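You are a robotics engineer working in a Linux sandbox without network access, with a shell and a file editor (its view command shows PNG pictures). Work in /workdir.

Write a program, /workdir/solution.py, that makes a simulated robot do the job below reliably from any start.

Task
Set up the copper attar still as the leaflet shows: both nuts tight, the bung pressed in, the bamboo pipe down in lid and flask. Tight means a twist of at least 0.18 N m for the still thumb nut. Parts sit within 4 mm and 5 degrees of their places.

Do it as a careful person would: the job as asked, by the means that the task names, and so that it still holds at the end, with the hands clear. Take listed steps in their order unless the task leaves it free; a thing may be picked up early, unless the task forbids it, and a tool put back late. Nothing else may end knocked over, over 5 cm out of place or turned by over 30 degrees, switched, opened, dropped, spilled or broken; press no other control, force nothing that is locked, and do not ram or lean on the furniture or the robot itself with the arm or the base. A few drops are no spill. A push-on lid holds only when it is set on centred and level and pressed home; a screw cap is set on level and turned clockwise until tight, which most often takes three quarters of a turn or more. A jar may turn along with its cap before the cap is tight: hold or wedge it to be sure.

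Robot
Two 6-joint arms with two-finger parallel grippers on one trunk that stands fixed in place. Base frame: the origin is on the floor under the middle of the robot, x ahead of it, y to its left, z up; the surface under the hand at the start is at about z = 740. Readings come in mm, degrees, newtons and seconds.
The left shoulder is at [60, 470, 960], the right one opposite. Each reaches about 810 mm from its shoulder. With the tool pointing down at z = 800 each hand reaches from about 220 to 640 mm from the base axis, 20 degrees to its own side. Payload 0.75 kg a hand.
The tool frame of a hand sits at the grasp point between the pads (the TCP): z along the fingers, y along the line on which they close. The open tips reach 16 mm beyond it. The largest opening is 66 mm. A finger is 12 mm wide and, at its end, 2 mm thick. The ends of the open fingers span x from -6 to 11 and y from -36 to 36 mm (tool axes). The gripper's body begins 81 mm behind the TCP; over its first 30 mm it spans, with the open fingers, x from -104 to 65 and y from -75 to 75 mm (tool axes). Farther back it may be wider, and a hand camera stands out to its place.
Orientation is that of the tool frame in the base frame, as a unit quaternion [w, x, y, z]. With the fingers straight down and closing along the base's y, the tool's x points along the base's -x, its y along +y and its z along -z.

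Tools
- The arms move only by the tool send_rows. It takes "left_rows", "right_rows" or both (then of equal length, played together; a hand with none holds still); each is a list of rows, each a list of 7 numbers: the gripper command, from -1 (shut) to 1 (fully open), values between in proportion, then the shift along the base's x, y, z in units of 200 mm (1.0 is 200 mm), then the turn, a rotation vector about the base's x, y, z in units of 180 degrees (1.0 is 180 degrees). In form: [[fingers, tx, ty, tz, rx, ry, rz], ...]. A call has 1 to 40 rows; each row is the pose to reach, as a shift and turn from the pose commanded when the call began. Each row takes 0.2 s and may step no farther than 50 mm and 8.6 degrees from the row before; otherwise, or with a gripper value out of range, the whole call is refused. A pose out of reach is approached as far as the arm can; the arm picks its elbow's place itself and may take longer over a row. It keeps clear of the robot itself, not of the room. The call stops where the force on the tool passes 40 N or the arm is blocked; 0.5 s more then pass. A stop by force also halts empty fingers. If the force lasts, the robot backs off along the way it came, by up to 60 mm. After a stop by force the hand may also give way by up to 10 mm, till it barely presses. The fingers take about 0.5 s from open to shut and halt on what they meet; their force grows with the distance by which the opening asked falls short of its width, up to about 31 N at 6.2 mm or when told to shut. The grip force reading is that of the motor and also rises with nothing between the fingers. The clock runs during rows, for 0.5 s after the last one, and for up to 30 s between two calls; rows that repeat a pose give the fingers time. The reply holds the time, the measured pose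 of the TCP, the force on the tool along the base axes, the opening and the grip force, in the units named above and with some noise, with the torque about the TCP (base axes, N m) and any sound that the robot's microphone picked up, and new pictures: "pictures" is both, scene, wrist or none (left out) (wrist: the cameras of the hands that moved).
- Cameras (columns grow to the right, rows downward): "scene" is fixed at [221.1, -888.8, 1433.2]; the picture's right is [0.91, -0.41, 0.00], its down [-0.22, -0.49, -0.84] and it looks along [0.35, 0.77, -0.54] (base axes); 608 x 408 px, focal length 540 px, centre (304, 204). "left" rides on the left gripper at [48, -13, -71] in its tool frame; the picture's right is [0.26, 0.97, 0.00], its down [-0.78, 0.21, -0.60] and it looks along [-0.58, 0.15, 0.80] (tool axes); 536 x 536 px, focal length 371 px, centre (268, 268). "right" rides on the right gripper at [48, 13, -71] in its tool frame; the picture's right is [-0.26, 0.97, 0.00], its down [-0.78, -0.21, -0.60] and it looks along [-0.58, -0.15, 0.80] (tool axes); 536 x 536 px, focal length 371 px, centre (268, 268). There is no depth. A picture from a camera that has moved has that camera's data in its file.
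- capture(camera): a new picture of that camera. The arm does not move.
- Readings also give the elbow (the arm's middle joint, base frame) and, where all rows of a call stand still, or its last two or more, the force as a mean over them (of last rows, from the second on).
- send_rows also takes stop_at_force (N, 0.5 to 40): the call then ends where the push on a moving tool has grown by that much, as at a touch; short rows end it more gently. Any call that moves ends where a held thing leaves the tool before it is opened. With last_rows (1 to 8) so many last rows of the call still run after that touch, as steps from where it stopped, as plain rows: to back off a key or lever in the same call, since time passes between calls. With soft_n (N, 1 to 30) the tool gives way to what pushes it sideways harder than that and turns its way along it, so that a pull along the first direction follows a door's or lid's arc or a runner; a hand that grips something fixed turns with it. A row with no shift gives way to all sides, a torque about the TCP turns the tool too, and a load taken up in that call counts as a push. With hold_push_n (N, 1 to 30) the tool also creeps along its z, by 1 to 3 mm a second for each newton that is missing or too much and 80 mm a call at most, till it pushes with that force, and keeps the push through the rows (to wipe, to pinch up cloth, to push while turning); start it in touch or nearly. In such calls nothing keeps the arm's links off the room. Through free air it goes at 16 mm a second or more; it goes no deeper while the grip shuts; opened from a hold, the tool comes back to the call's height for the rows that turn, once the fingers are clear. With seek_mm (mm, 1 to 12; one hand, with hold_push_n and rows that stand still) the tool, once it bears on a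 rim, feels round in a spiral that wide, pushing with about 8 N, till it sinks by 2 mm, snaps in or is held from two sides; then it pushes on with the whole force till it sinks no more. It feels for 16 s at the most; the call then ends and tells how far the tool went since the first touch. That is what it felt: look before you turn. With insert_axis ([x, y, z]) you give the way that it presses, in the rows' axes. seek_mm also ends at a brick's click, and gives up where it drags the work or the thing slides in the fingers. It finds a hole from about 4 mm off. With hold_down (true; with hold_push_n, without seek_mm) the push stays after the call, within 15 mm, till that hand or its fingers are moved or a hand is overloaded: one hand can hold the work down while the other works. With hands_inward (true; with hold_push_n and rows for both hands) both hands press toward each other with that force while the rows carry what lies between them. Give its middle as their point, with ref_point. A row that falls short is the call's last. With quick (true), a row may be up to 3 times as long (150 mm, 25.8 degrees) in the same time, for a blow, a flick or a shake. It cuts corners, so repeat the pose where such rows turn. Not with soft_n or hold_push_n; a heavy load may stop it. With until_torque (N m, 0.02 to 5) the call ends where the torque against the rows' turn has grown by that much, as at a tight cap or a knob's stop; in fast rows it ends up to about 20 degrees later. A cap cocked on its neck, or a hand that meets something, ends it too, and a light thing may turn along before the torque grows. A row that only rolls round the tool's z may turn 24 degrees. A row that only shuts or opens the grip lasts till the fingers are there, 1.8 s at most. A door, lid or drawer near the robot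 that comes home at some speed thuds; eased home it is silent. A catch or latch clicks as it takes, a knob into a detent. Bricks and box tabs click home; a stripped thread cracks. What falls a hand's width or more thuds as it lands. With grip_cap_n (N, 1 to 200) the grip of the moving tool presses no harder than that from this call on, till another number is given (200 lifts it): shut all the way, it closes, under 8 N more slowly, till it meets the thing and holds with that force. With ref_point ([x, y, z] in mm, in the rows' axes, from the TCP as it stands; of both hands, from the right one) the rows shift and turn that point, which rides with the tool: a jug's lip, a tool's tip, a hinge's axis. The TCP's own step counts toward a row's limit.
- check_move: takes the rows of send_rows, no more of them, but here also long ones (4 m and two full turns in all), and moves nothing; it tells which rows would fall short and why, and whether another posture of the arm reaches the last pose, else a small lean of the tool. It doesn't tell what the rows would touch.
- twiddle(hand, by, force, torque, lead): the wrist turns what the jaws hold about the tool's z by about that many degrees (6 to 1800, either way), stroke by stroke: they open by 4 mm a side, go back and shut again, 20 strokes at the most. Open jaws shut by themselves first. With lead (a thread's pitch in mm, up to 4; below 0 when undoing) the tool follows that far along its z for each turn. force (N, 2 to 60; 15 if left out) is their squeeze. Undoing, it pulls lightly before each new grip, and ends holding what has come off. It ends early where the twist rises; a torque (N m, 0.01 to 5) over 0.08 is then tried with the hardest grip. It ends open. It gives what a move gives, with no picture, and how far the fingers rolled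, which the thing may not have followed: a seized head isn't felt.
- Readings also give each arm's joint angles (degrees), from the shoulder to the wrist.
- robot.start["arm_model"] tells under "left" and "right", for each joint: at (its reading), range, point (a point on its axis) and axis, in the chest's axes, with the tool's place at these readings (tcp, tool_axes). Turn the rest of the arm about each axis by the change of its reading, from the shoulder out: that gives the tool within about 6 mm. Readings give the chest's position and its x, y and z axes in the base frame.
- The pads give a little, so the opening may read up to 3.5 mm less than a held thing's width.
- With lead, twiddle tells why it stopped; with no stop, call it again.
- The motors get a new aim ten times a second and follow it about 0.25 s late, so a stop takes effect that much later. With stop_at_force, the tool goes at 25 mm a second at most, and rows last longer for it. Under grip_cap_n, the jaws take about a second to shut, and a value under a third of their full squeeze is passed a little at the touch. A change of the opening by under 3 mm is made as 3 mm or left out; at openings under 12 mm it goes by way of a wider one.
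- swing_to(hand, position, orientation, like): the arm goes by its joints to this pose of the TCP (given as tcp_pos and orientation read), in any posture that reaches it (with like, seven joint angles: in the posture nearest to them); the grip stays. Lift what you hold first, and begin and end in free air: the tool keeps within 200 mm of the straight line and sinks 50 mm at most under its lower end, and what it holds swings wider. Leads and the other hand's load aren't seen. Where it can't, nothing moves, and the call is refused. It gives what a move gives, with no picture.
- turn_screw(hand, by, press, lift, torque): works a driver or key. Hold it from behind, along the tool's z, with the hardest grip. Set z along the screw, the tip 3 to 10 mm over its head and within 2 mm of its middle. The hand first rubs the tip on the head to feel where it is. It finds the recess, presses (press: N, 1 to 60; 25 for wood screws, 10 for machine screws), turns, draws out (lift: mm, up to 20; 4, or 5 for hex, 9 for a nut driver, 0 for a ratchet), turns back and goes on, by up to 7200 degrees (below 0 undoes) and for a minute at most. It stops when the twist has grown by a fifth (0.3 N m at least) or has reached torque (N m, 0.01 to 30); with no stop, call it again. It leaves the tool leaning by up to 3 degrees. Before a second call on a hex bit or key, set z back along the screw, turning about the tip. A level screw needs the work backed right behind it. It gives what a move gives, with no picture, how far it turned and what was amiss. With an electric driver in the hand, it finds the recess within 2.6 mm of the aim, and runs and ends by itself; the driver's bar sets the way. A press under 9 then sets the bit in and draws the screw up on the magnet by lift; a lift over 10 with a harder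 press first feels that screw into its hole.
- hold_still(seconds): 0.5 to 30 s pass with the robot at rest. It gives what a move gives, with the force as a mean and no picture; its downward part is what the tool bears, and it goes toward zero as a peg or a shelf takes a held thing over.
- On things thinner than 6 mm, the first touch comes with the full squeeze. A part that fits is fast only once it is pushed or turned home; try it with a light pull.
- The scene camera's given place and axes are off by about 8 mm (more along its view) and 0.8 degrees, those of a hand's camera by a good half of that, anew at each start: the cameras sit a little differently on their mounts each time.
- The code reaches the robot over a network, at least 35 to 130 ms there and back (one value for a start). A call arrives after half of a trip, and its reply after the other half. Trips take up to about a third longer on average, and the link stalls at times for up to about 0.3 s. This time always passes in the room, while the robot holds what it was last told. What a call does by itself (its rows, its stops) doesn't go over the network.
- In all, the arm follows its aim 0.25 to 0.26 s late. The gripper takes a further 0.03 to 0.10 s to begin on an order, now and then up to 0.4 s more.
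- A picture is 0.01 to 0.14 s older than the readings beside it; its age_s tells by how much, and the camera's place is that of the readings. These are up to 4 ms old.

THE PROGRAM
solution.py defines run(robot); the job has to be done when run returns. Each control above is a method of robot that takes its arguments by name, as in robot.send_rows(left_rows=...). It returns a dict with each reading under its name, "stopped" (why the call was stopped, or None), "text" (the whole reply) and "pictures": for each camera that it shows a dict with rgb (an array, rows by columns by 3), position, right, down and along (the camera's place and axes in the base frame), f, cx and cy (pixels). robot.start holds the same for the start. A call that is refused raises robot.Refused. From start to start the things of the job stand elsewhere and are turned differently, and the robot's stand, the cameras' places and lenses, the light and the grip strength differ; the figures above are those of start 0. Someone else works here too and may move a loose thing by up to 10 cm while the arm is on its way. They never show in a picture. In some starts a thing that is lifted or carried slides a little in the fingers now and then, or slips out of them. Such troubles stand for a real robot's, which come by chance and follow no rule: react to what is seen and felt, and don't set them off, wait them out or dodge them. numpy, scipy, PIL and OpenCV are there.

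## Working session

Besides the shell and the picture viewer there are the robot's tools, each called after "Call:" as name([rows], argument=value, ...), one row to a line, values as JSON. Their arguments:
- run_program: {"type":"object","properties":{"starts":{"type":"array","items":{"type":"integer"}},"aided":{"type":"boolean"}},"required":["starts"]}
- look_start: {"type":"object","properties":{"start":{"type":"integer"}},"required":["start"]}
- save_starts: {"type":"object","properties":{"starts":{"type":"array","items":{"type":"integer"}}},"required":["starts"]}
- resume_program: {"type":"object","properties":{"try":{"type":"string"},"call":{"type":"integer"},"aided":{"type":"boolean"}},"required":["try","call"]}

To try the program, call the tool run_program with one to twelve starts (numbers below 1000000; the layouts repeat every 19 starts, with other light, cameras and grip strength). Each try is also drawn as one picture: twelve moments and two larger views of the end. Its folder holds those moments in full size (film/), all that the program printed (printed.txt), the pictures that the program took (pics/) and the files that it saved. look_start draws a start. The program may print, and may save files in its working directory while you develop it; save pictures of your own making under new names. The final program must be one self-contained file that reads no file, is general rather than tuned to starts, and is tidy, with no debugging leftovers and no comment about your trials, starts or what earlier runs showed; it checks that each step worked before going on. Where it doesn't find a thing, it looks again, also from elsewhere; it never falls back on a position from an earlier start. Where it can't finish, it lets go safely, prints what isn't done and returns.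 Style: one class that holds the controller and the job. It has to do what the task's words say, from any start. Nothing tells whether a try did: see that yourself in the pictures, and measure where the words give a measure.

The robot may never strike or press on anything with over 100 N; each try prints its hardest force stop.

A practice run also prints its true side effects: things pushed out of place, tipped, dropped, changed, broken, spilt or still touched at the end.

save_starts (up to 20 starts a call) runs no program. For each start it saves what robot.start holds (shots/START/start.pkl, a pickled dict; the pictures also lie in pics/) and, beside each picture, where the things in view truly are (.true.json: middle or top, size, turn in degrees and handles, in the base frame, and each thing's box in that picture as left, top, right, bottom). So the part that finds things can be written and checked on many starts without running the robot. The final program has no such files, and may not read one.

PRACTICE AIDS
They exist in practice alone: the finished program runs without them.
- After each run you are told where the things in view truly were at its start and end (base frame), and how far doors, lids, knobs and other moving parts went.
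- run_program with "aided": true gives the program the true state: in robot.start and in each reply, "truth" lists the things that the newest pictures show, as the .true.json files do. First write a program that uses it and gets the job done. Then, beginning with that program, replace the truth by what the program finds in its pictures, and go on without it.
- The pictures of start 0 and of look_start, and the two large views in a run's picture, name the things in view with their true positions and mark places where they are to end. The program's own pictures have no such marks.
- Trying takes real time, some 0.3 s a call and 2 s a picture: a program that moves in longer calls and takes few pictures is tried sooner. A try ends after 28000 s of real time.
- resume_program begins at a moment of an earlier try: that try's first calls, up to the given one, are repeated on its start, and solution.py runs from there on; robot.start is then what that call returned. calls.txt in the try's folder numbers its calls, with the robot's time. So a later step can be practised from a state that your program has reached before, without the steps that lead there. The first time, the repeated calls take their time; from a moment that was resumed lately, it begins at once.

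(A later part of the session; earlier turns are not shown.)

View /workdir/v/m.png

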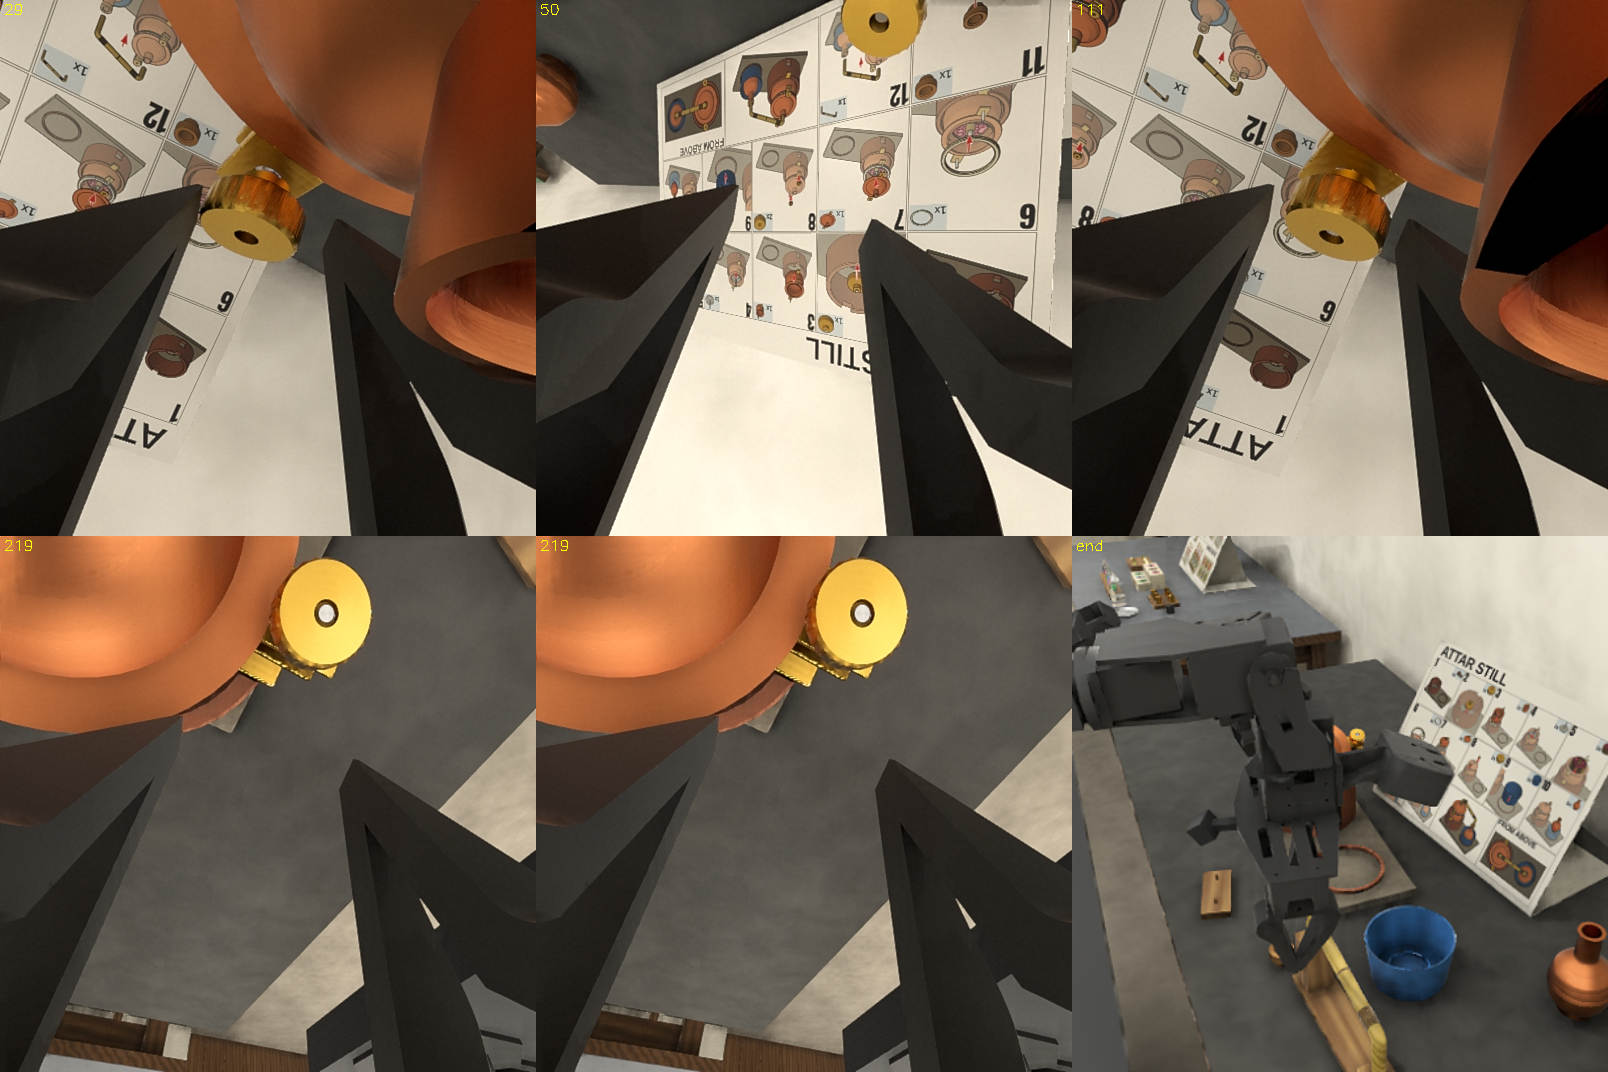

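```bash
cd /workdir; wc -l src/*.py; cat src/a_math.py src/b_parts.py
```

```text
  153 src/a_math.py
  202 src/b_parts.py
  187 src/c_pictures.py
   89 src/d_room.py
  107 src/e_job_data.py
  213 src/f_class_move.py
  368 src/g_class_see.py
  241 src/h_class_work.py
    3 src/z_run.py
 1563 total
"""Sets up the copper attar still with two arms and their hand cameras.

Lengths are in mm and angles in degrees; a pose is a 4x4 matrix in the base frame.
The arms first calibrate themselves on the parts that they see. Each part is then
found by its outline, gripped, measured in the fingers, set in its place and checked.
"""
import itertools
from types import SimpleNamespace as Record

import cv2
import numpy as np
from scipy.optimize import least_squares
from scipy.spatial.transform import Rotation

# ---------------------------------------------------------------- poses

X, Y, Z = 0, 1, 2
SAME = np.eye(4)
UP = np.array([0.0, 0.0, 1.0])
TABLE = 740.0


def shift(x=0.0, y=0.0, z=0.0):
    pose = np.eye(4)
    pose[:3, 3] = x, y, z
    return pose


def turn(axis, degrees):
    """A turn about a coordinate axis; an array of angles gives an array of poses."""
    angle = np.radians(degrees)
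    pose = np.tile(SAME, np.shape(angle) + (1, 1))
    i, j = (axis + 1) % 3, (axis + 2) % 3
    pose[..., i, i] = pose[..., j, j] = np.cos(angle)
    pose[..., j, i] = np.sin(angle)
    pose[..., i, j] = -np.sin(angle)
    return pose


def motion(six):
    """The pose for a shift and a rotation vector."""
    pose = shift(*six[:3])
    pose[:3, :3] = cv2.Rodrigues(np.radians(six[3:]))[0]
    return pose


def about(point, move):
    """The same move, with its turn made round a point."""
    return shift(*point) @ move @ shift(*np.negative(point))


def rotation_vector(pose):
    return Rotation.from_matrix(pose[..., :3, :3]).as_rotvec(degrees=True)


def difference(goal, start):
    """The shift and rotation vector, in base axes, that lead from start to goal."""
    return np.r_[goal[:3, 3] - start[:3, 3], rotation_vector(goal @ inverse(start))]


def inverse(pose):
    return np.linalg.inv(pose)


def apply(pose, points):
    return np.asarray(points, float) @ pose[:3, :3].T + pose[:3, 3]


def length(vectors):
    return np.linalg.norm(vectors, axis=-1)


def unit(vectors):
    return vectors / np.maximum(length(vectors), 1e-9)[..., None]


def lean(pose):
    return np.degrees(np.arccos(np.clip(pose[..., 2, 2], -1, 1)))


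def heading(pose):
    return np.degrees(np.arctan2(pose[1, 0] - pose[0, 1], pose[0, 0] + pose[1, 1]))


# ---------------------------------------------------------------- the arms

DOWN = turn(Y, 180)
JOINT_AXES = (Z, Y, Y, Z, Y, Z)
UPPER_ARM, ELBOW_OFFSET, FOREARM, HAND = 300.0, 60.0, 300.0, 199.7
LINKS = (SAME, shift(ELBOW_OFFSET, 0, UPPER_ARM), shift(z=FOREARM), SAME, shift(z=HAND), SAME)
JOINT_LOW = np.array([-170, -100, 27, -165, 14, -170])
JOINT_HIGH = np.array([170, 68, 172, 165, 123, 170])
JOINT_STIFFNESS = 3000.0  # N mm a degree, of shoulder and elbow
# How far the readings may be off: the joints' zeros, the arm's foot, the fingers on the wrist.
ARM_ERROR_SPREAD = np.array([1, 1, 1, 3, 3, 3, 4, 4, 1.5, 0.6, 0.6, 0.1, 0.4, 0.3, 0.5, 0.1, 0.2, 0.1])


def shoulder(side):
    return np.array([60.0, 470.0 * side, 960.0])


def joint_frames(side, joints):
    """The frames of the six joints, then that of the tool."""
    frames = [shift(*shoulder(side))]
    for axis, angle, link in zip(JOINT_AXES, joints, LINKS):
        frames.append(frames[-1] @ turn(axis, angle) @ link)
    return frames


def tool_pose(side, joints):
    return joint_frames(side, joints)[-1]


def frame_screws(frame):
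    """The motions, as seen at the base's origin, for a mm along and a degree round a frame's axes."""
    axes = frame[:3, :3].T
    return np.vstack([np.c_[axes, 0 * axes], np.radians(np.c_[np.cross(frame[:3, 3], axes), axes])])


def joint_screws(side, joints):
    frames = zip(joint_frames(side, joints), JOINT_AXES)
    return np.array([frame_screws(frame)[3 + axis] for frame, axis in frames])


def joint_angles(side, pose):
    """Elbow-up joint angles for tool poses; the elbow comes out straight beyond reach."""
    wrist = pose[..., :3, 3] - HAND * pose[..., :3, 2] - shoulder(side)
    upper = np.hypot(UPPER_ARM, ELBOW_OFFSET)
    kink = np.arctan2(ELBOW_OFFSET, UPPER_ARM)
    cosine = (length(wrist) ** 2 - upper ** 2 - FOREARM ** 2) / (2 * upper * FOREARM)
    bend = np.arccos(np.clip(cosine, -1, 1))
    pitch = np.arctan2(length(wrist[..., :2]), wrist[..., 2]) - kink
    pitch = pitch - np.arctan2(FOREARM * np.sin(bend), upper + FOREARM * np.cos(bend))
    arm = np.degrees([np.arctan2(wrist[..., 1], wrist[..., 0]), pitch, bend + kink])
    rest = turn(Y, -arm[1] - arm[2]) @ turn(Z, -arm[0]) @ pose
    twist = np.degrees(np.arctan2(rest[..., 1, 2], rest[..., 0, 2]))
    roll = np.degrees(np.arctan2(rest[..., 2, 1], -rest[..., 2, 0]))
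    return np.stack([*arm, twist, lean(rest), roll], axis=-1)


def servo_lag(joints):
    """How far each joint sags under the arm's weight, and how far friction holds it back."""
    lever = np.sin(np.radians([joints[1] + 11.3, joints[1] + joints[2], sum(joints[[1, 2, 4]])]))
    sag = np.array([0, lever @ (0.93, 1.08, 0.42) - 0.5, 0.63, 0, 0.3 * lever[2], 0])
    return sag, np.array([0.25, 0.44 + 0.46 * lever[0], min(0.5, joints[2] / 130), 0.15, 0.15, 0.4])


def reach_pose(side, swing, radius, height, tilt, yaw):
    """A tool pose in the arm's own terms: swung inward, tilted outward, turned about itself."""
    base = shift(*shoulder(side)[:2]) @ turn(Z, -side * swing) @ shift(radius, 0, height)
    return base @ turn(Y, -tilt) @ turn(Z, side * yaw) @ DOWN


# ---------------------------------------------------------------- the parts

COPPER, WOOD, YELLOW, PINK, BLUE, PALE, GREY, ANY = (1 << bit for bit in range(8))
UNSEEN = 0
EDGE_STEP = 1.5
THIN = 4.0


def spaced(extent):
    """Fractions that put points along an edge of this extent."""
    count = max(1, int(extent / EDGE_STEP))
    return (np.arange(count)[:, None] + 0.5) / count


def edge_rows(points, tangent, face_a, face_b):
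    return np.stack(np.broadcast_arrays(points, tangent, face_a, face_b), axis=1)


def turned(colour, profile, at=SAME):
    """A body of revolution; its (r, z) profile runs out along the bottom and up the outside."""
    starts = np.array(profile, float)
    ends = np.roll(starts, -1, axis=0)
    along, extent = unit(ends - starts), length(ends - starts)
    faces = np.c_[along[:, 1], -along[:, 0]]
    edges, flanks = [], []
    for i, (radius, height) in enumerate(starts):
        under_thin_plate = faces[i - 1, 1] < -0.9 and faces[i, 0] > 0.99 and extent[i] < THIN
        if radius > 0 and not under_thin_plate:
            angle = 2 * np.pi * spaced(2 * np.pi * radius)
            out = np.c_[np.cos(angle), np.sin(angle), 0 * angle]
            sides = (out * face[0] + UP * face[1] for face in faces[[i - 1, i]])
            edges.append(edge_rows(out * radius + UP * height, np.cross(UP, out), *sides))
        if faces[i, 0] > 0.05:
            points = starts[i] + spaced(extent[i]) * (ends[i] - starts[i])
            flanks += [np.r_[point, faces[i]] for point in points]
    walls = [(a, b) for a, b in zip(starts, ends) if a[0] + b[0] > 0]
    return Record(colour=colour, at=at, edges=np.vstack(edges), flanks=np.array(flanks), walls=walls)


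def tube(colour, inner, outer, bottom, top, at=SAME):
    return turned(colour, [(inner, bottom), (outer, bottom), (outer, top), (inner, top)], at)


def block(colour, x, y, z, at=SAME):
    bounds, axes, edges = np.sort(np.array([x, y, z], float)), np.eye(3), []
    size = bounds[:, 1] - bounds[:, 0]
    for axis, i, j in itertools.product(range(3), (0, 1), (0, 1)):
        u, v = (axis + 1) % 3, (axis + 2) % 3
        points = bounds[:, 0] + size * (spaced(size[axis]) * axes[axis] + i * axes[u] + j * axes[v])
        if size[Z] >= THIN or points[0, Z] > bounds[Z, 1] - 0.01:
            edges.append(edge_rows(points, axes[axis], axes[u] * (2 * i - 1), axes[v] * (2 * j - 1)))
    return Record(colour=colour, at=at, edges=np.vstack(edges), walls=None, bounds=bounds)


def solid(period, *pieces):
    """A part made of pieces; it looks the same after a turn by period (0: any turn)."""
    edges = np.vstack([p.edges @ p.at[:3, :3].T + np.outer([1, 0, 0, 0], p.at[:3, 3]) for p in pieces])
    colours = np.concatenate([np.full(len(p.edges), p.colour, np.uint8) for p in pieces])
    points = edges[:, 0]
    middle = (points.min(axis=0) + points.max(axis=0)) / 2
    return Record(period=period, pieces=pieces, edges=edges, colours=colours, points=points,
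                  sharp=(edges[:, 2] * edges[:, 3]).sum(axis=1) < 0.65,
                  middle=middle, radius=length(points - middle).max())


def cane(start, end, cut_off=False):
    """A length of bamboo between two (x, z) points, with round ends unless its start is cut off."""
    run = np.subtract(end, start)
    cap = np.array([(0, -8), (4, -6.9), (6.9, -4), (8, 0)])
    profile = np.vstack([[(0, 0), (8, 0)] if cut_off else cap, cap[::-1] * (1, -1) + (0, length(run))])
    return turned(YELLOW, profile, shift(start[0], 0, start[1]) @ turn(Y, np.degrees(np.arctan2(*run))))


FIRE_X, TUB_X, STUD_Y, LEG_X = -85.0, 90.0, 73.0, 87.5
BOTH = (1, -1)
SHAPES = dict(
    stove=solid(
        360, block(ANY, (-170, 170), (-85, 85), (0, 14)),
        turned(COPPER, [(63.8, 14), (76, 14), (76, 93), (73.8, 95), (65.2, 95), (63.5, 93)], shift(FIRE_X)),
        tube(ANY, 24, 27.5, 14, 19.3, shift(FIRE_X)), tube(COPPER, 53.8, 59.8, 14, 20.7, shift(TUB_X))),
    leaflet=solid(
        360, block(PALE, (-210, 210), (0, 299), (-2, 0), shift(0, -96, 1) @ turn(X, 62))),
    pot=solid(
        180, turned(COPPER, [(0, 0), (36, 0), (48.6, 8.8), (56.8, 21), (59.4, 38), (58.3, 54), (54.3, 69.6),
                             (48.4, 83), (48.4, 90), (62, 90), (62, 93.2), (48.7, 93.2), (48.9, 99.6),
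                             (46, 99.6), (46, 82), (55, 54), (54, 21), (33, 3), (0, 3)]),
        *(tube(PALE | GREY, 0, 3, 93.2, 121, shift(y=s * STUD_Y)) for s in BOTH),
        *(block(YELLOW, (-11, 11), (61 * s, 84 * s), (90, 93.2)) for s in BOTH),
        *(block(YELLOW | WOOD | COPPER, (-10, 10), (58 * s, 82 * s), (29.1, 33)) for s in BOTH)),
    lid=solid(
        180, turned(COPPER, [(10.5, 0), (62, 0), (62, 3), (46.8, 3), (41, 12.9), (27, 24.6), (13, 29.2),
                             (13, 52), (10.5, 52)]),
        *(block(YELLOW, (-11, 11), (61 * s, 85.5 * s), (0, 3)) for s in BOTH),
        *(tube(YELLOW, 0, 4, 2.9, 3.05, shift(y=s * STUD_Y)) for s in BOTH)),
    tub=solid(0, turned(BLUE, [(0, 0), (51.4, 0), (60, 64), (56.7, 64), (48.7, 4), (30, 4), (30, 10.5),
                               (27, 10.5), (27, 4), (0, 4)])),
    flask=solid(0, turned(COPPER, [(0, 0), (24.2, 0), (24.5, 9.3), (35.1, 21), (40.7, 36.3), (41, 49.7),
                                   (35.4, 66.8), (14.7, 87.6), (14.7, 120.8), (16.5, 122), (16.7, 125.2),
                                   (11.5, 125.2), (11.5, 20), (0, 20)])),
    basket=solid(
        0, tube(YELLOW | WOOD, 37.6, 40, 0, 42), tube(YELLOW | WOOD, 6.1, 9.5, 0, 60),
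        tube(PINK, 9.5, 37.6, 33, 36)),
    ring=solid(0, turned(PALE, [(52.5, 0), (58.7, 0), (61, 2.3), (61, 5.7), (58.7, 8), (52.5, 8),
                                (50.2, 5.7), (50.2, 2.3)])),
    rack=solid(
        360, block(WOOD, (-110, 110), (-25, 25), (0, 10)),
        block(WOOD, (-18, 18), (-18, 18), (10, 84), shift(-LEG_X)),
        block(WOOD, (-18, 18), (-18, 18), (10, 27.5), shift(LEG_X))),
    pipe=solid(
        360, cane((-LEG_X, 56), (-LEG_X, 98), True), cane((-LEG_X, 98), (-77.5, 106.1)),
        cane((-77.5, 106.1), (80, 77)), cane((80, 77), (LEG_X, 68)), cane((LEG_X, 0), (LEG_X, 68), True)),
    sieve=solid(
        0, tube(UNSEEN, 0, 30, 0, 18), tube(PALE, 0, 42.2, 18, 20.3),
        turned(PALE | GREY, [(0, 20.3), (4.8, 20.3), (4.8, 85), (2.3, 91), (0, 91)])),
    holder=solid(
        180, block(WOOD, (-50, 50), (-22, 22), (0, 12)),
        *(tube(ANY, 0, 2, 12, 20, shift(28 * s)) for s in BOTH)),
    burner=solid(
        0, turned(YELLOW, [(0, 0), (21.5, 0), (22, 16.6), (8.8, 20.8), (8.8, 29.5), (0, 29.5)]),
        tube(ANY, 0, 3.1, 29.5, 34)),
    bung=solid(0, turned(WOOD, [(8.8, 0), (10.8, 0), (11.4, 12), (17, 12), (17, 24), (10.6, 24), (8.8, 21.3)])),
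    nut=solid(0, turned(YELLOW, [(2.9, 0), (6.2, 0), (6.2, 6.6), (12.4, 6.6), (12.4, 16), (2.9, 16)])))


def shape_of(name):
    return SHAPES[name.split()[0]]


def tipped_attitudes(shape):
    """The ways in which a part can lie on the table when it doesn't stand upright."""
    hull = cv2.convexHull(shape.points[:, 1:].astype(np.float32))
    corners = cv2.approxPolyDP(hull, shape.radius / 20, True)[:, 0]
    attitudes = []
    for side in np.roll(corners, -1, axis=0) - corners:
        angle = np.degrees(np.arctan2(side[1], side[0])) % 360
        if length(side) > 0.6 * shape.radius and 20 < angle < (340 if shape.period == 360 else 190):
            tipped = turn(X, -angle)
            attitudes.append(shift(z=-apply(tipped, shape.points)[:, Z].min()) @ tipped)
    return attitudes


def wall_distances(walls, origin, ray):
    """For each wall of a turned piece, how far the rays go till they cross it (nan: never)."""
    rr, ro, oo = ((a[:, :2] * b[:, :2]).sum(axis=1) for a, b in ((ray, ray), (ray, origin), (origin, origin)))
    for (r0, z0), (r1, z1) in walls:
        if z0 == z1:
            way = (z0 - origin[:, Z]) / ray[:, Z]
            square = oo + 2 * way * ro + way * way * rr
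            yield np.where((square - r0 * r0) * (square - r1 * r1) < 0, way, np.nan)
            continue
        slope = (r1 - r0) / (z1 - z0)
        radius, growth = r0 + slope * (origin[:, Z] - z0), slope * ray[:, Z]
        a, b, c = rr - growth ** 2, ro - radius * growth, oo - radius ** 2
        root = np.sqrt(b * b - a * c)
        for way in ((-b - root) / a, (-b + root) / a):
            height = origin[:, Z] + way * ray[:, Z]
            yield np.where((height - z0) * (height - z1) < 0, way, np.nan)


def first_hit(thing, origins, rays, skin=0.4):
    """How far unit rays go till they meet a thing."""
    ways = np.full(len(origins), np.inf)
    to_middle = apply(thing.pose, thing.shape.middle) - origins
    ahead = np.maximum((to_middle * rays).sum(axis=1), 0)
    near = np.flatnonzero(length(to_middle) ** 2 - ahead ** 2 < thing.shape.radius ** 2)
    for piece in thing.shape.pieces if len(near) else ():
        frame = thing.pose @ piece.at
        origin, ray = (origins[near] - frame[:3, 3]) @ frame[:3, :3], rays[near] @ frame[:3, :3]
        with np.errstate(all="ignore"):
            if piece.walls:
                hits = np.array(list(wall_distances(piece.walls, origin, ray)))
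            else:
                slabs = (piece.bounds.T[:, None] - origin) / ray
                hits = np.array([slabs.min(axis=0).max(axis=1), slabs.max(axis=0).min(axis=1)])
                hits[:, ~(hits[0] < hits[1])] = np.nan
            ways[near] = np.minimum(ways[near], np.where(hits > skin, hits, np.inf).min(axis=0))
    return ways


def outline(shape, eye):
    """The edges that show from an eye: points, tangents, outward directions, colours, silhouette flags."""
    points, tangents, face_a, face_b = shape.edges.transpose(1, 0, 2)
    front_a, front_b = ((face * (eye - points)).sum(axis=1) > 0 for face in (face_a, face_b))
    rim = front_a != front_b
    keep = (rim | (shape.sharp & front_a)) & (shape.colours != UNSEEN)
    found = [(points[keep], tangents[keep], (face_a + face_b)[keep], shape.colours[keep], rim[keep])]
    for piece, side in itertools.product(shape.pieces, BOTH):
        if not piece.walls or piece.colour == UNSEEN:
            continue
        local = apply(inverse(piece.at), eye)
        r, z, out_r, out_z = piece.flanks.T
        cosine = (r + out_z * (z - local[Z]) / out_r) / max(length(local[:2]), 1e-6)
        keep = abs(cosine) < 0.97
        angle = np.arctan2(local[Y], local[X]) + side * np.arccos(np.clip(cosine, -1, 1))
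        radial = np.c_[np.cos(angle), np.sin(angle)]
        at, along, out = (np.c_[radial * a[:, None], b][keep] @ piece.at[:3, :3].T
                          for a, b in ((r, z), (-out_z, out_r), (out_r, out_z)))
        found.append((at + piece.at[:3, 3], along, out,
                      np.full(len(at), piece.colour, np.uint8), np.ones(len(at), bool)))
    return [np.concatenate(column) for column in zip(*found)]
```

```bash
cd /workdir; cat src/c_pictures.py src/d_room.py src/e_job_data.py
```

```text
# ---------------------------------------------------------------- pictures

# Cross-sections of a finger: z, then its extent in x and, from the pad outward, in y.
FINGER = ((16, -2, 8, 0, 2), (-20, -14.7, 15.4, 3.5, 17.7), (-34, -19.6, 23, 4.9, 27), (-50, -24, 23, 6.5, 32))
FINGER_EDGES = (((7.93, 1.96, 16), (0.206, 0.435, -1), np.arange(2, 30, 1.0)),
                ((-1.92, 0, 16), (-0.352, 0.098, -1), np.arange(2, 48, 1.5)),
                ((-1.92, 0, 16), (1, 0, 0), np.arange(1.5, 9, 1.0)))
# The map of the table on which things are searched for.
VOTE_CELL, VOTE_PAD = 4.0, 70
VOTE_CORNER, VOTE_CELLS = np.array([140.0, -720.0]), (200, 360)


def camera_pose(picture):
    pose = shift(*picture["position"])
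    axes = np.c_[picture["right"], picture["down"], picture["along"]]
    pose[:3, :3] = Rotation.from_matrix(axes).as_matrix()
    return pose


def project(lens, points):
    return points[..., :2] / np.maximum(points[..., 2:], 1) * lens[0] + lens[1:]


def edge_normals(lens, points, tangents):
    along = unit(project(lens, points + 0.1 * tangents) - project(lens, points))
    return np.c_[-along[:, 1], along[:, 0]]


def sample(image, pixels, mode=cv2.INTER_NEAREST):
    return cv2.remap(image, pixels.astype(np.float32), None, mode)


def table_grey(samples):
    """The table's colour, from samples of which most show it."""
    plain = np.ptp(samples, axis=1) < 0.3 * samples.max(axis=1)
    return np.median(samples[plain], axis=0)


def colour_flags(rgb, grey):
    """The colour names that fit each pixel, with the table's grey as the reference."""
    balanced = cv2.GaussianBlur((rgb / grey).astype(np.float32), (0, 0), 0.8)
    hue, saturation, value = cv2.split(cv2.cvtColor(balanced, cv2.COLOR_RGB2HSV))
    flags = np.full(hue.shape, ANY, np.uint8)
    for flag, low, high, least in ((COPPER, 4, 28, 0.35), (WOOD, 24, 38, 0.28), (YELLOW, 35, 62, 0.28),
                                   (PINK, 315, 360, 0.25), (BLUE, 190, 240, 0.35)):
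        flags[(hue > low) & (hue < high) & (saturation > least) & (value > 0.22)] |= flag
    flags[(saturation < 0.22) & (value > 1.25)] |= PALE
    flags[(saturation < 0.22) & (value <= 1.25)] |= GREY
    flags[(rgb[..., 0] > 247) & (rgb[..., 1] > 235)] |= YELLOW  # brass glints white
    return flags


def with_reflections(colours):
    """Brass and steel take on the colour of the copper and clay that they mirror."""
    return np.where(colours & (YELLOW | PALE), colours | WOOD | COPPER, colours)


def edge_distances(view, colours):
    """For eight directions, how far each pixel is from an edge that faces that way beside these colours."""
    dx, dy = (cv2.Sobel(view.image, cv2.CV_32F, *order) for order in ((1, 0), (0, 1)))
    edges = cv2.Canny(dx.astype(np.int16), dy.astype(np.int16), 14, 28, L2gradient=True) > 0
    edges &= cv2.dilate(view.flags & with_reflections(colours), np.ones((5, 5), np.uint8)) > 0
    doubled = np.arctan2(2 * (dx * dy).sum(axis=2), (dx * dx - dy * dy).sum(axis=2))
    return np.array([cv2.distanceTransform(np.uint8(~edges | (np.cos(doubled - k * np.pi / 4) < 0.75)), cv2.DIST_L2, 3)
                     for k in range(8)])


def find_edges(image, pixels, normals, reach, least, flags=None, colours=None):
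    """Along each normal, the offset of the likeliest edge, and whether there is one."""
    steps = np.arange(-reach - 3, reach + 3.01, 0.5)
    lines = pixels[:, None] + normals[:, None] * steps[:, None]
    aside = 1.5 * np.c_[normals[:, 1], -normals[:, 0]][:, None]
    profile = sum(sample(image, lines + k * aside, cv2.INTER_LINEAR) for k in (-1, 0, 1)) / 3
    slope = length(profile[:, 6:-4] - profile[:, 4:-6])
    before, here, after, steps = slope[:, :-2], slope[:, 1:-1], slope[:, 2:], steps[6:-6]
    peak = (here >= before) & (here > after) & (here > least)
    if flags is not None:
        tinted = (sample(flags, lines) & with_reflections(colours)[:, None]) > 0
        peak &= tinted[:, 2:-10] | tinted[:, 10:-2]
    score = peak * np.minimum(here, 40) ** 0.7 * np.exp(-0.5 * (steps / (0.55 * reach)) ** 2)
    best = np.arange(len(score)), score.argmax(axis=1)
    between = (before - after)[best] / np.minimum((before - 2 * here + after)[best], -1e-6)
    return np.where(peak[best], steps[best[1]] + between / 4, 0), peak[best]


def contrast(inside, outside, colours):
    """+1 where a colour ends at an outline, -1 where it begins, 0 where that can't be seen."""
    known = (inside > 0) & (outside > 0)
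    return (((inside & colours) > 0).astype(np.int8) - ((outside & colours) > 0)) * known


def best_shift(flags, seen, reach):
    """The shift in the picture that lays a silhouette on its colours, and how well it lies."""
    use = np.flatnonzero(seen.rim & (seen.colours != ANY))
    if len(use) < 8:
        return np.zeros(2), 0.0
    use = use[::1 + len(use) // 70]
    steps = np.linspace(-reach, reach, 1 + 2 * min(int(reach), 18))
    shifts = np.stack(np.meshgrid(steps, steps), axis=-1).reshape(-1, 2)
    pixels, score = seen.pixels[use, None] + shifts, 0
    for width in (2, 3 + reach / 15):
        across = width * seen.normals[use, None]
        sides = sample(flags, pixels - across), sample(flags, pixels + across)
        score = score + contrast(*sides, seen.colours[use, None]).mean(axis=0) / 2
    return shifts[score.argmax()], score.max()


def colour_layer(views, cameras, colour, height):
    """A padded map of a level plane: in what share of the pictures each spot shows a colour."""
    corner = VOTE_CORNER - VOTE_CELL * VOTE_PAD
    plane = np.array([[0, VOTE_CELL, corner[X]], [VOTE_CELL, 0, corner[Y]], [0, 0, height], [0, 0, 1]])
    rows, columns = np.add(VOTE_CELLS, 2 * VOTE_PAD)
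    votes, voters = np.zeros((2, rows, columns), np.uint8)
    for view, camera in zip(views, cameras):
        focal, across, down = view.lens
        warp = np.array([[focal, 0, across], [0, focal, down], [0, 0, 1]]) @ camera[:3] @ plane
        flags = cv2.warpPerspective(view.flags, warp, (columns, rows), flags=cv2.WARP_INVERSE_MAP)
        flags *= warp[2, 0] * np.arange(columns) > -warp[2, 1] * np.arange(rows)[:, None] - warp[2, 2]
        votes += (flags & colour) > 0
        voters += flags > 0
    return votes / (voters + np.float32(0.7))


def plan_marks(shape, pose):
    """Along a thing's silhouette from above: colour, height, and the map cells just in and outside."""
    points, _, outward, colours, rim = outline(shape, apply(inverse(pose), UP * 5000))
    points, outward = apply(pose, points), unit((outward @ pose[:3, :3].T)[:, :2])
    use = np.flatnonzero(rim & (colours != ANY))
    use = use[::1 + len(use) // 150]
    beside = np.c_[points[use, :2] + 3 * outward[use], np.full(len(use), -50)]
    upward = np.broadcast_to(unit(UP + 1e-4), beside.shape)
    coloured = Record(**{**vars(shape), "pieces": [piece for piece in shape.pieces if piece.colour != ANY]})
    use = use[np.isinf(first_hit(Record(shape=coloured, pose=pose), beside, upward))]
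    inside, outside = (np.round((points[use, :2] + way * outward[use]) / VOTE_CELL).astype(int) + VOTE_PAD
                       for way in (-3, 6))
    return list(zip(colours[use], np.round(points[use, Z] / 8) * 8, inside, outside))


def robust_step(slopes, offsets, weights, state, tolerance):
    """A least-squares step that ignores stray offsets and keeps the state near zero."""
    step = np.zeros(len(state))
    for width in (4 * tolerance, 2 * tolerance, tolerance, tolerance):
        weighted = slopes.T * (weights / (1 + ((offsets - slopes @ step) / width) ** 2))
        step = np.linalg.solve(weighted @ slopes + np.eye(len(state)), weighted @ offsets - state)
    return step


def finger_mask(mount, view):
    mask = np.zeros(view.rgb.shape[:2], np.uint8)
    for side, sections in itertools.product(BOTH, zip(FINGER, FINGER[1:])):
        corners = [(x, side * (y + view.gap / 2), z) for z, x0, x1, y0, y1 in sections
                   for x in (x0, x1) for y in (y0, y1)]
        pixels = project(view.lens, apply(inverse(mount), corners))
        cv2.fillConvexPoly(mask, cv2.convexHull(pixels.round().astype(np.int32)), 1)
    return cv2.dilate(mask, np.ones((11, 11), np.uint8)) > 0


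def fit_mount(views, nominal):
    """Where a camera sits on its hand, from the fingers' edges; also the share of edges that fit."""
    lens, error = views[0].lens, np.zeros(6)

    def from_tool(six):
        return inverse(nominal @ motion(six))

    def misfit(six, points, targets, normals):
        across = ((project(lens, apply(from_tool(six), points)) - targets) * normals).sum(axis=1)
        return np.r_[across, six[:3] / 4, six[3:] / 0.4]

    for reach in (70, 40, 20, 10, 5, 3):
        matches, tried = [], 0
        for view in views:
            image = np.maximum(view.rgb, 60 if reach > 3 else 0).astype(np.float32)
            image = np.pad(cv2.GaussianBlur(image, (0, 0), 0.7), ((80, 80), (80, 80), (0, 0)), "edge")
            for side, (start, along, steps) in itertools.product(BOTH, FINGER_EDGES):
                points = (start + np.outer(steps, along) + (0, view.gap / 2, 0)) * (1, side, 1)
                local = apply(from_tool(error), points)
                pixels, normals = project(lens, local), edge_normals(lens, local, local[1] - local[0])
                offsets, found = find_edges(image, pixels + 80, normals, reach, 25)
                inside = (pixels > 2).all(axis=1) & (pixels < len(view.rgb) - 3).all(axis=1)
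                matches.append([a[found & inside] for a in (points, pixels + normals * offsets[:, None], normals)])
                tried += inside.sum()
        matches = [np.vstack(column) for column in zip(*matches)]
        result = least_squares(misfit, error, loss="soft_l1", f_scale=max(0.5, reach / 8), args=matches)
        error = result.x
    return nominal @ motion(error), (abs(result.fun[:-6]) < 0.7).sum() / tried


# ---------------------------------------------------------------- free room

CELL = 2.0
MAP_CORNER, MAP_CELLS = np.array([-100.0, -900.0]), np.array([560, 900])
MARGINS = (0, 2, 4, 6, 10, 16)
STAND_EDGE = np.array([178, 0, 836])


def box_points(x, y, z, step):
    """Points all over a box's surface."""
    ticks = [np.linspace(low, high, 2 + int((high - low) / step)) for low, high in (x, y, z)]
    grid = np.stack(np.meshgrid(*ticks, indexing="ij"), axis=-1)
    surface = np.ones(grid.shape[:3], bool)
    surface[1:-1, 1:-1, 1:-1] = False
    return grid[surface]


def body_boxes(side):
    """The gripper's rail, motor, camera and wrist, in the tool frame."""
    return (((-35, 35), (-75, 75), (-111, -81)), ((-95, -35), (-42, 42), (-140, -89)),
            ((-106, -95), (-42, 42), (-140, -100)), ((35, 70), (-13 * side - 24, -13 * side + 24), (-111, -66)),
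            ((-42, 42), (-42, 42), (-240, -111)))


def body_points(side):
    return np.vstack([box_points(*box, 12) for box in body_boxes(side)])


HAND_SHAPE = solid(360, *(block(UNSEEN, *box) for box in body_boxes(0)))
FOREARM_SHAPE = solid(0, tube(UNSEEN, 0, 55, -FOREARM, 30))
FINGER_SHAPE = solid(360, *(block(UNSEEN, (-4 - 0.35 * back, 9 + 0.22 * back), (0.1 * back, 5 + 0.45 * back),
                                  (16 - back, 8 - back)) for back in range(0, 80, 8)))


def finger_points(gap):
    points = []
    for z in (16, 13, 10, 6, 2, -3, -8, -14, -20, -27, -34, -42, -50, -60, -70):
        x0, x1, y0, y1 = (np.interp(-z, *np.array([(-s[0], s[k]) for s in FINGER]).T) for k in (1, 2, 3, 4))
        points += itertools.product(np.linspace(x0, x1, 4), (y0 + gap / 2, y1 + gap / 2), [z])
    return np.vstack([points, np.multiply(points, (1, -1, 1))])


def map_cells(points):
    cells = np.clip(((points[..., :2] - MAP_CORNER) / CELL + 0.5).astype(int), 0, MAP_CELLS - 1)
    return cells[..., 0], cells[..., 1]


def height_maps(things):
    """The height of everything on the table, widened by each of the margins."""
    heights = np.full(MAP_CELLS, TABLE, np.float32)
    heights[:map_cells(STAND_EDGE)[X]] = STAND_EDGE[Z]
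    for side in BOTH:
        cv2.circle(heights, [int(c) for c in map_cells(shoulder(side))[::-1]], int(85 / CELL), TABLE + 160, -1)
    for thing in things:
        points = apply(thing.pose, thing.shape.points)
        ticks = [CELL * np.arange(points[:, k].min() // CELL, points[:, k].max() / CELL) for k in (X, Y)]
        tops = np.stack(np.meshgrid(*ticks, TABLE + 500), axis=-1).reshape(-1, 3)
        tops[:, Z] -= first_hit(thing, tops, np.broadcast_to(unit(np.array([1e-4, 1e-4, -1])), tops.shape))
        points = np.vstack([points, tops])
        np.maximum.at(heights, map_cells(points), points[:, Z])
    kernels = (cv2.getStructuringElement(cv2.MORPH_ELLIPSE, (2 * int(m / CELL) + 1,) * 2) for m in MARGINS)
    return [cv2.dilate(heights, kernel) for kernel in kernels]


def carried(poses, points):
    """Points of the tool frame at each of several tool poses."""
    return points @ poses[:, :3, :3].transpose(0, 2, 1) + poses[:, None, :3, 3]


def clearance(maps, clouds, upward=True):
    """For each cloud of points, the widest margin that it keeps (-2: it touches something)."""
    cells, kept = map_cells(clouds), np.full(len(clouds), -2)
    for margin, heights in zip(MARGINS, maps):
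        kept[(clouds[..., Z] > heights[cells] + margin * upward).all(axis=1)] = margin
    return kept


def forearm_points(poses, joints):
    """Points along the underside of the forearm, for each pose."""
    frames = turn(Z, joints[:, 0]) @ turn(Y, joints[:, 1] + joints[:, 2])
    frames[:, :3, 3] = poses[:, :3, 3] - HAND * poses[:, :3, 2]
    return carried(frames, np.array([(35, y, -z) for y in (-30, -10, 10, 30) for z in range(40, 300, 20)]))


def joint_room(joints):
    """How far the joints stay from the nearest of their limits."""
    return np.minimum(joints - JOINT_LOW, JOINT_HIGH - joints).min(axis=-1)


# ---------------------------------------------------------------- the job

# Arm poses, as reach_pose takes them.
PARKED = (-10, 270, 1090, 0, 0)
FACING_WALL = ((0, 540, 1080, 52, 0), (12, 520, 1130, 58, 0), (-12, 520, 1130, 58, 0))
SURVEY = ((0, 520, 1120, 20, -150), (30, 480, 960, 25, -150), (10, 460, 1120, 20, -130),
          (-15, 240, 1080, -15, -60), (10, 260, 1060, -15, 20), (60, 220, 1120, -10, 10),
          (50, 400, 960, 0, -20), (70, 420, 1080, -15, 70), (50, 560, 1040, 40, 120),
          (10, 600, 1100, 35, 150))
LANDMARKS = ("stove", "lid", "pot", "tub", "flask", "basket", "ring")
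NUTS = ("nut 1", "nut 2")
STANDS_AT = {"pipe": (12,), "nut 1": (0, 10), "nut 2": (0, 10)}

# The share of an outline that has to agree with the pictures.
SEEN, SURE = 0.45, 0.7

# How freely a fit may shift and turn a thing, along and about x, y and z.
SLIDING = np.array([60, 60, 0, 0, 0, 30.0])
TUMBLING = np.array([20, 20, 10, 40, 40, 40.0])
IN_FINGERS = np.array([2, 0.7, 2, 3, 6, 5.0])
IN_SEAT = np.array([4, 4, 4, 4, 4, 4.0])
ON_STUD = np.array([3, 3, 2, 1, 1, 0.0])
NUDGED = np.array([4, 4, 1, 0.5, 0.5, 2])


def grip(tips, width, x=0.0, y=0.0, roll=0.0, spare=7.0, cost=0.0, every=10):
    """A place to hold a part: the height of the fingertips on it, and its width between them."""
    return Record(at=shift(x, y, tips) @ turn(X, roll), width=width, opening=width + 2 * spare, cost=cost, every=every)


GRIPS = dict(
    burner=[grip(8, 43.5, spare=5), grip(21.5, 17, cost=2)],
    pot=[grip(82, 15, y=54 * s) for s in BOTH],
    sieve=[grip(68, 9.6)],
    basket=[grip(45, 19)],
    ring=[grip(1.5, 10.8, y=55.6 * s, spare=5) for s in BOTH],
    lid=[grip(35, 26)],
    nut=[grip(7.5, 25.5, spare=5)],
    tub=[grip(44, 3.2, y=55.7 * s, roll=-7.5 * s) for s in BOTH],
    flask=[grip(98, 29.5, spare=9)],
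    bung=[grip(13.5, 34, spare=6)],
    pipe=[grip(81, 16, x=8, every=180)])
GRIP_TILTS = np.arange(-70, 71, 5)
GRIP_YAWS = np.arange(0, 360, 10)


def seat(base, at, gate, play, top=None, keys=((0, 0, 0),), short=0.0):
    """Where a part belongs on another.

    Gate and top are heights over that place: at the gate the part's key points thread in, with
    so much play, and below the top it can't come in sideways. It is let go short of the place
    where the fingers can't follow it down.
    """
    return Record(base=base, at=at, gate=gate, play=play, top=top or gate, keys=np.array(keys, float), short=short)


# The leaflet's steps, in their order.
SEATS = {
    "burner": seat("stove", shift(FIRE_X, 0, 15), 4.5, 2, top=80),
    "pot": seat("stove", shift(FIRE_X, 0, 55), 12, 2.5, top=35, keys=[(0, 70 * s, 30) for s in BOTH]),
    "sieve": seat("pot", shift(z=4), 78, 3, top=110),
    "basket": seat("sieve", shift(z=20.3), 70, 3, top=90),
    "ring": seat("pot", shift(z=93.2), 6.5, 1.4, top=20, short=4.2),
    "lid": seat("pot", shift(z=101.2), 20, 1, keys=[(0, STUD_Y * s, 0) for s in BOTH]),
    "nut 1": seat("pot", shift(0, STUD_Y, 104.2), 17, 1, short=6.5),
    "nut 2": seat("pot", shift(0, -STUD_Y, 104.2), 17, 1, short=6.5),
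    "tub": seat("stove", shift(TUB_X, 0, 14), 7, 2),
    "flask": seat("tub", shift(z=4), 6.5, 2, top=60),
    "bung": seat("flask", shift(z=113.2), 12, 1),
    "pipe": seat("bung", shift(-LEG_X, 0, 6), 20, 1.6, keys=[(LEG_X, 0, 0), (-LEG_X, 0, 56)])}
# Parts that shift as one once they are in place.
STACKS = (("pot", "sieve", "basket", "ring", *NUTS), ("flask", "bung"))
HOVER = 20
FINGERTIPS = np.array([(3, 15 * s, 14) for s in BOTH])
HANGING = turn(Y, -0.8) @ DOWN @ shift(-3, 0, -13)  # the tool, with its wrist plumb over its pads
PITCH, TIGHT, STROKE_STEP, NUT_OPENING = 1.0, 0.3, 5, 34


def grasps_of(name):
    """Every way to hold a part, by grip, tilt and yaw: the tool's pose on the part, and a cost."""
    alone = shift(500, 0, TABLE + 300)
    maps = height_maps([Record(shape=shape_of(name), pose=alone)])
    poses, costs = [], []
    for hold, tilt in itertools.product(GRIPS[name.split()[0]], GRIP_TILTS):
        slant = np.radians(min(abs(tilt), 60))
        pad = shift(z=3 * np.cos(slant) + 5.5 * np.sin(slant))
        poses.append(turn(Z, GRIP_YAWS) @ hold.at @ pad @ turn(Y, -tilt) @ HANGING)
        costs.append(np.where(GRIP_YAWS % hold.every, np.inf, hold.cost)
                     + crowding(maps, alone @ poses[-1], body_points(0), hold.opening))
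    layout = (-1, len(GRIP_TILTS), len(GRIP_YAWS))
    return np.reshape(poses, layout + (4, 4)), np.reshape(costs, layout)


def crowding(maps, poses, body, opening):
    """A cost for how near the hand comes to things at each pose."""
    for_body = {-2: np.inf, 0: 30, 2: 10, 4: 4, 6: 1.5, 10: 0.5, 16: 0}
    for_fingers = {-2: np.inf, 0: 8, 2: 3, 4: 1, 6: 0.4, 10: 0.1, 16: 0}
    margins = zip(clearance(maps, carried(poses, body)), clearance(maps, carried(poses, finger_points(opening)), False))
    return np.array([for_body[a] + for_fingers[b] for a, b in margins])


def best_by_symmetry(costs, period):
    """For each grasp, the least cost among those that the part's symmetry makes the same."""
    step = max(period // 10, 1)
    return np.min([np.roll(costs, k, axis=-1) for k in range(0, len(GRIP_YAWS), step)], axis=0)
```

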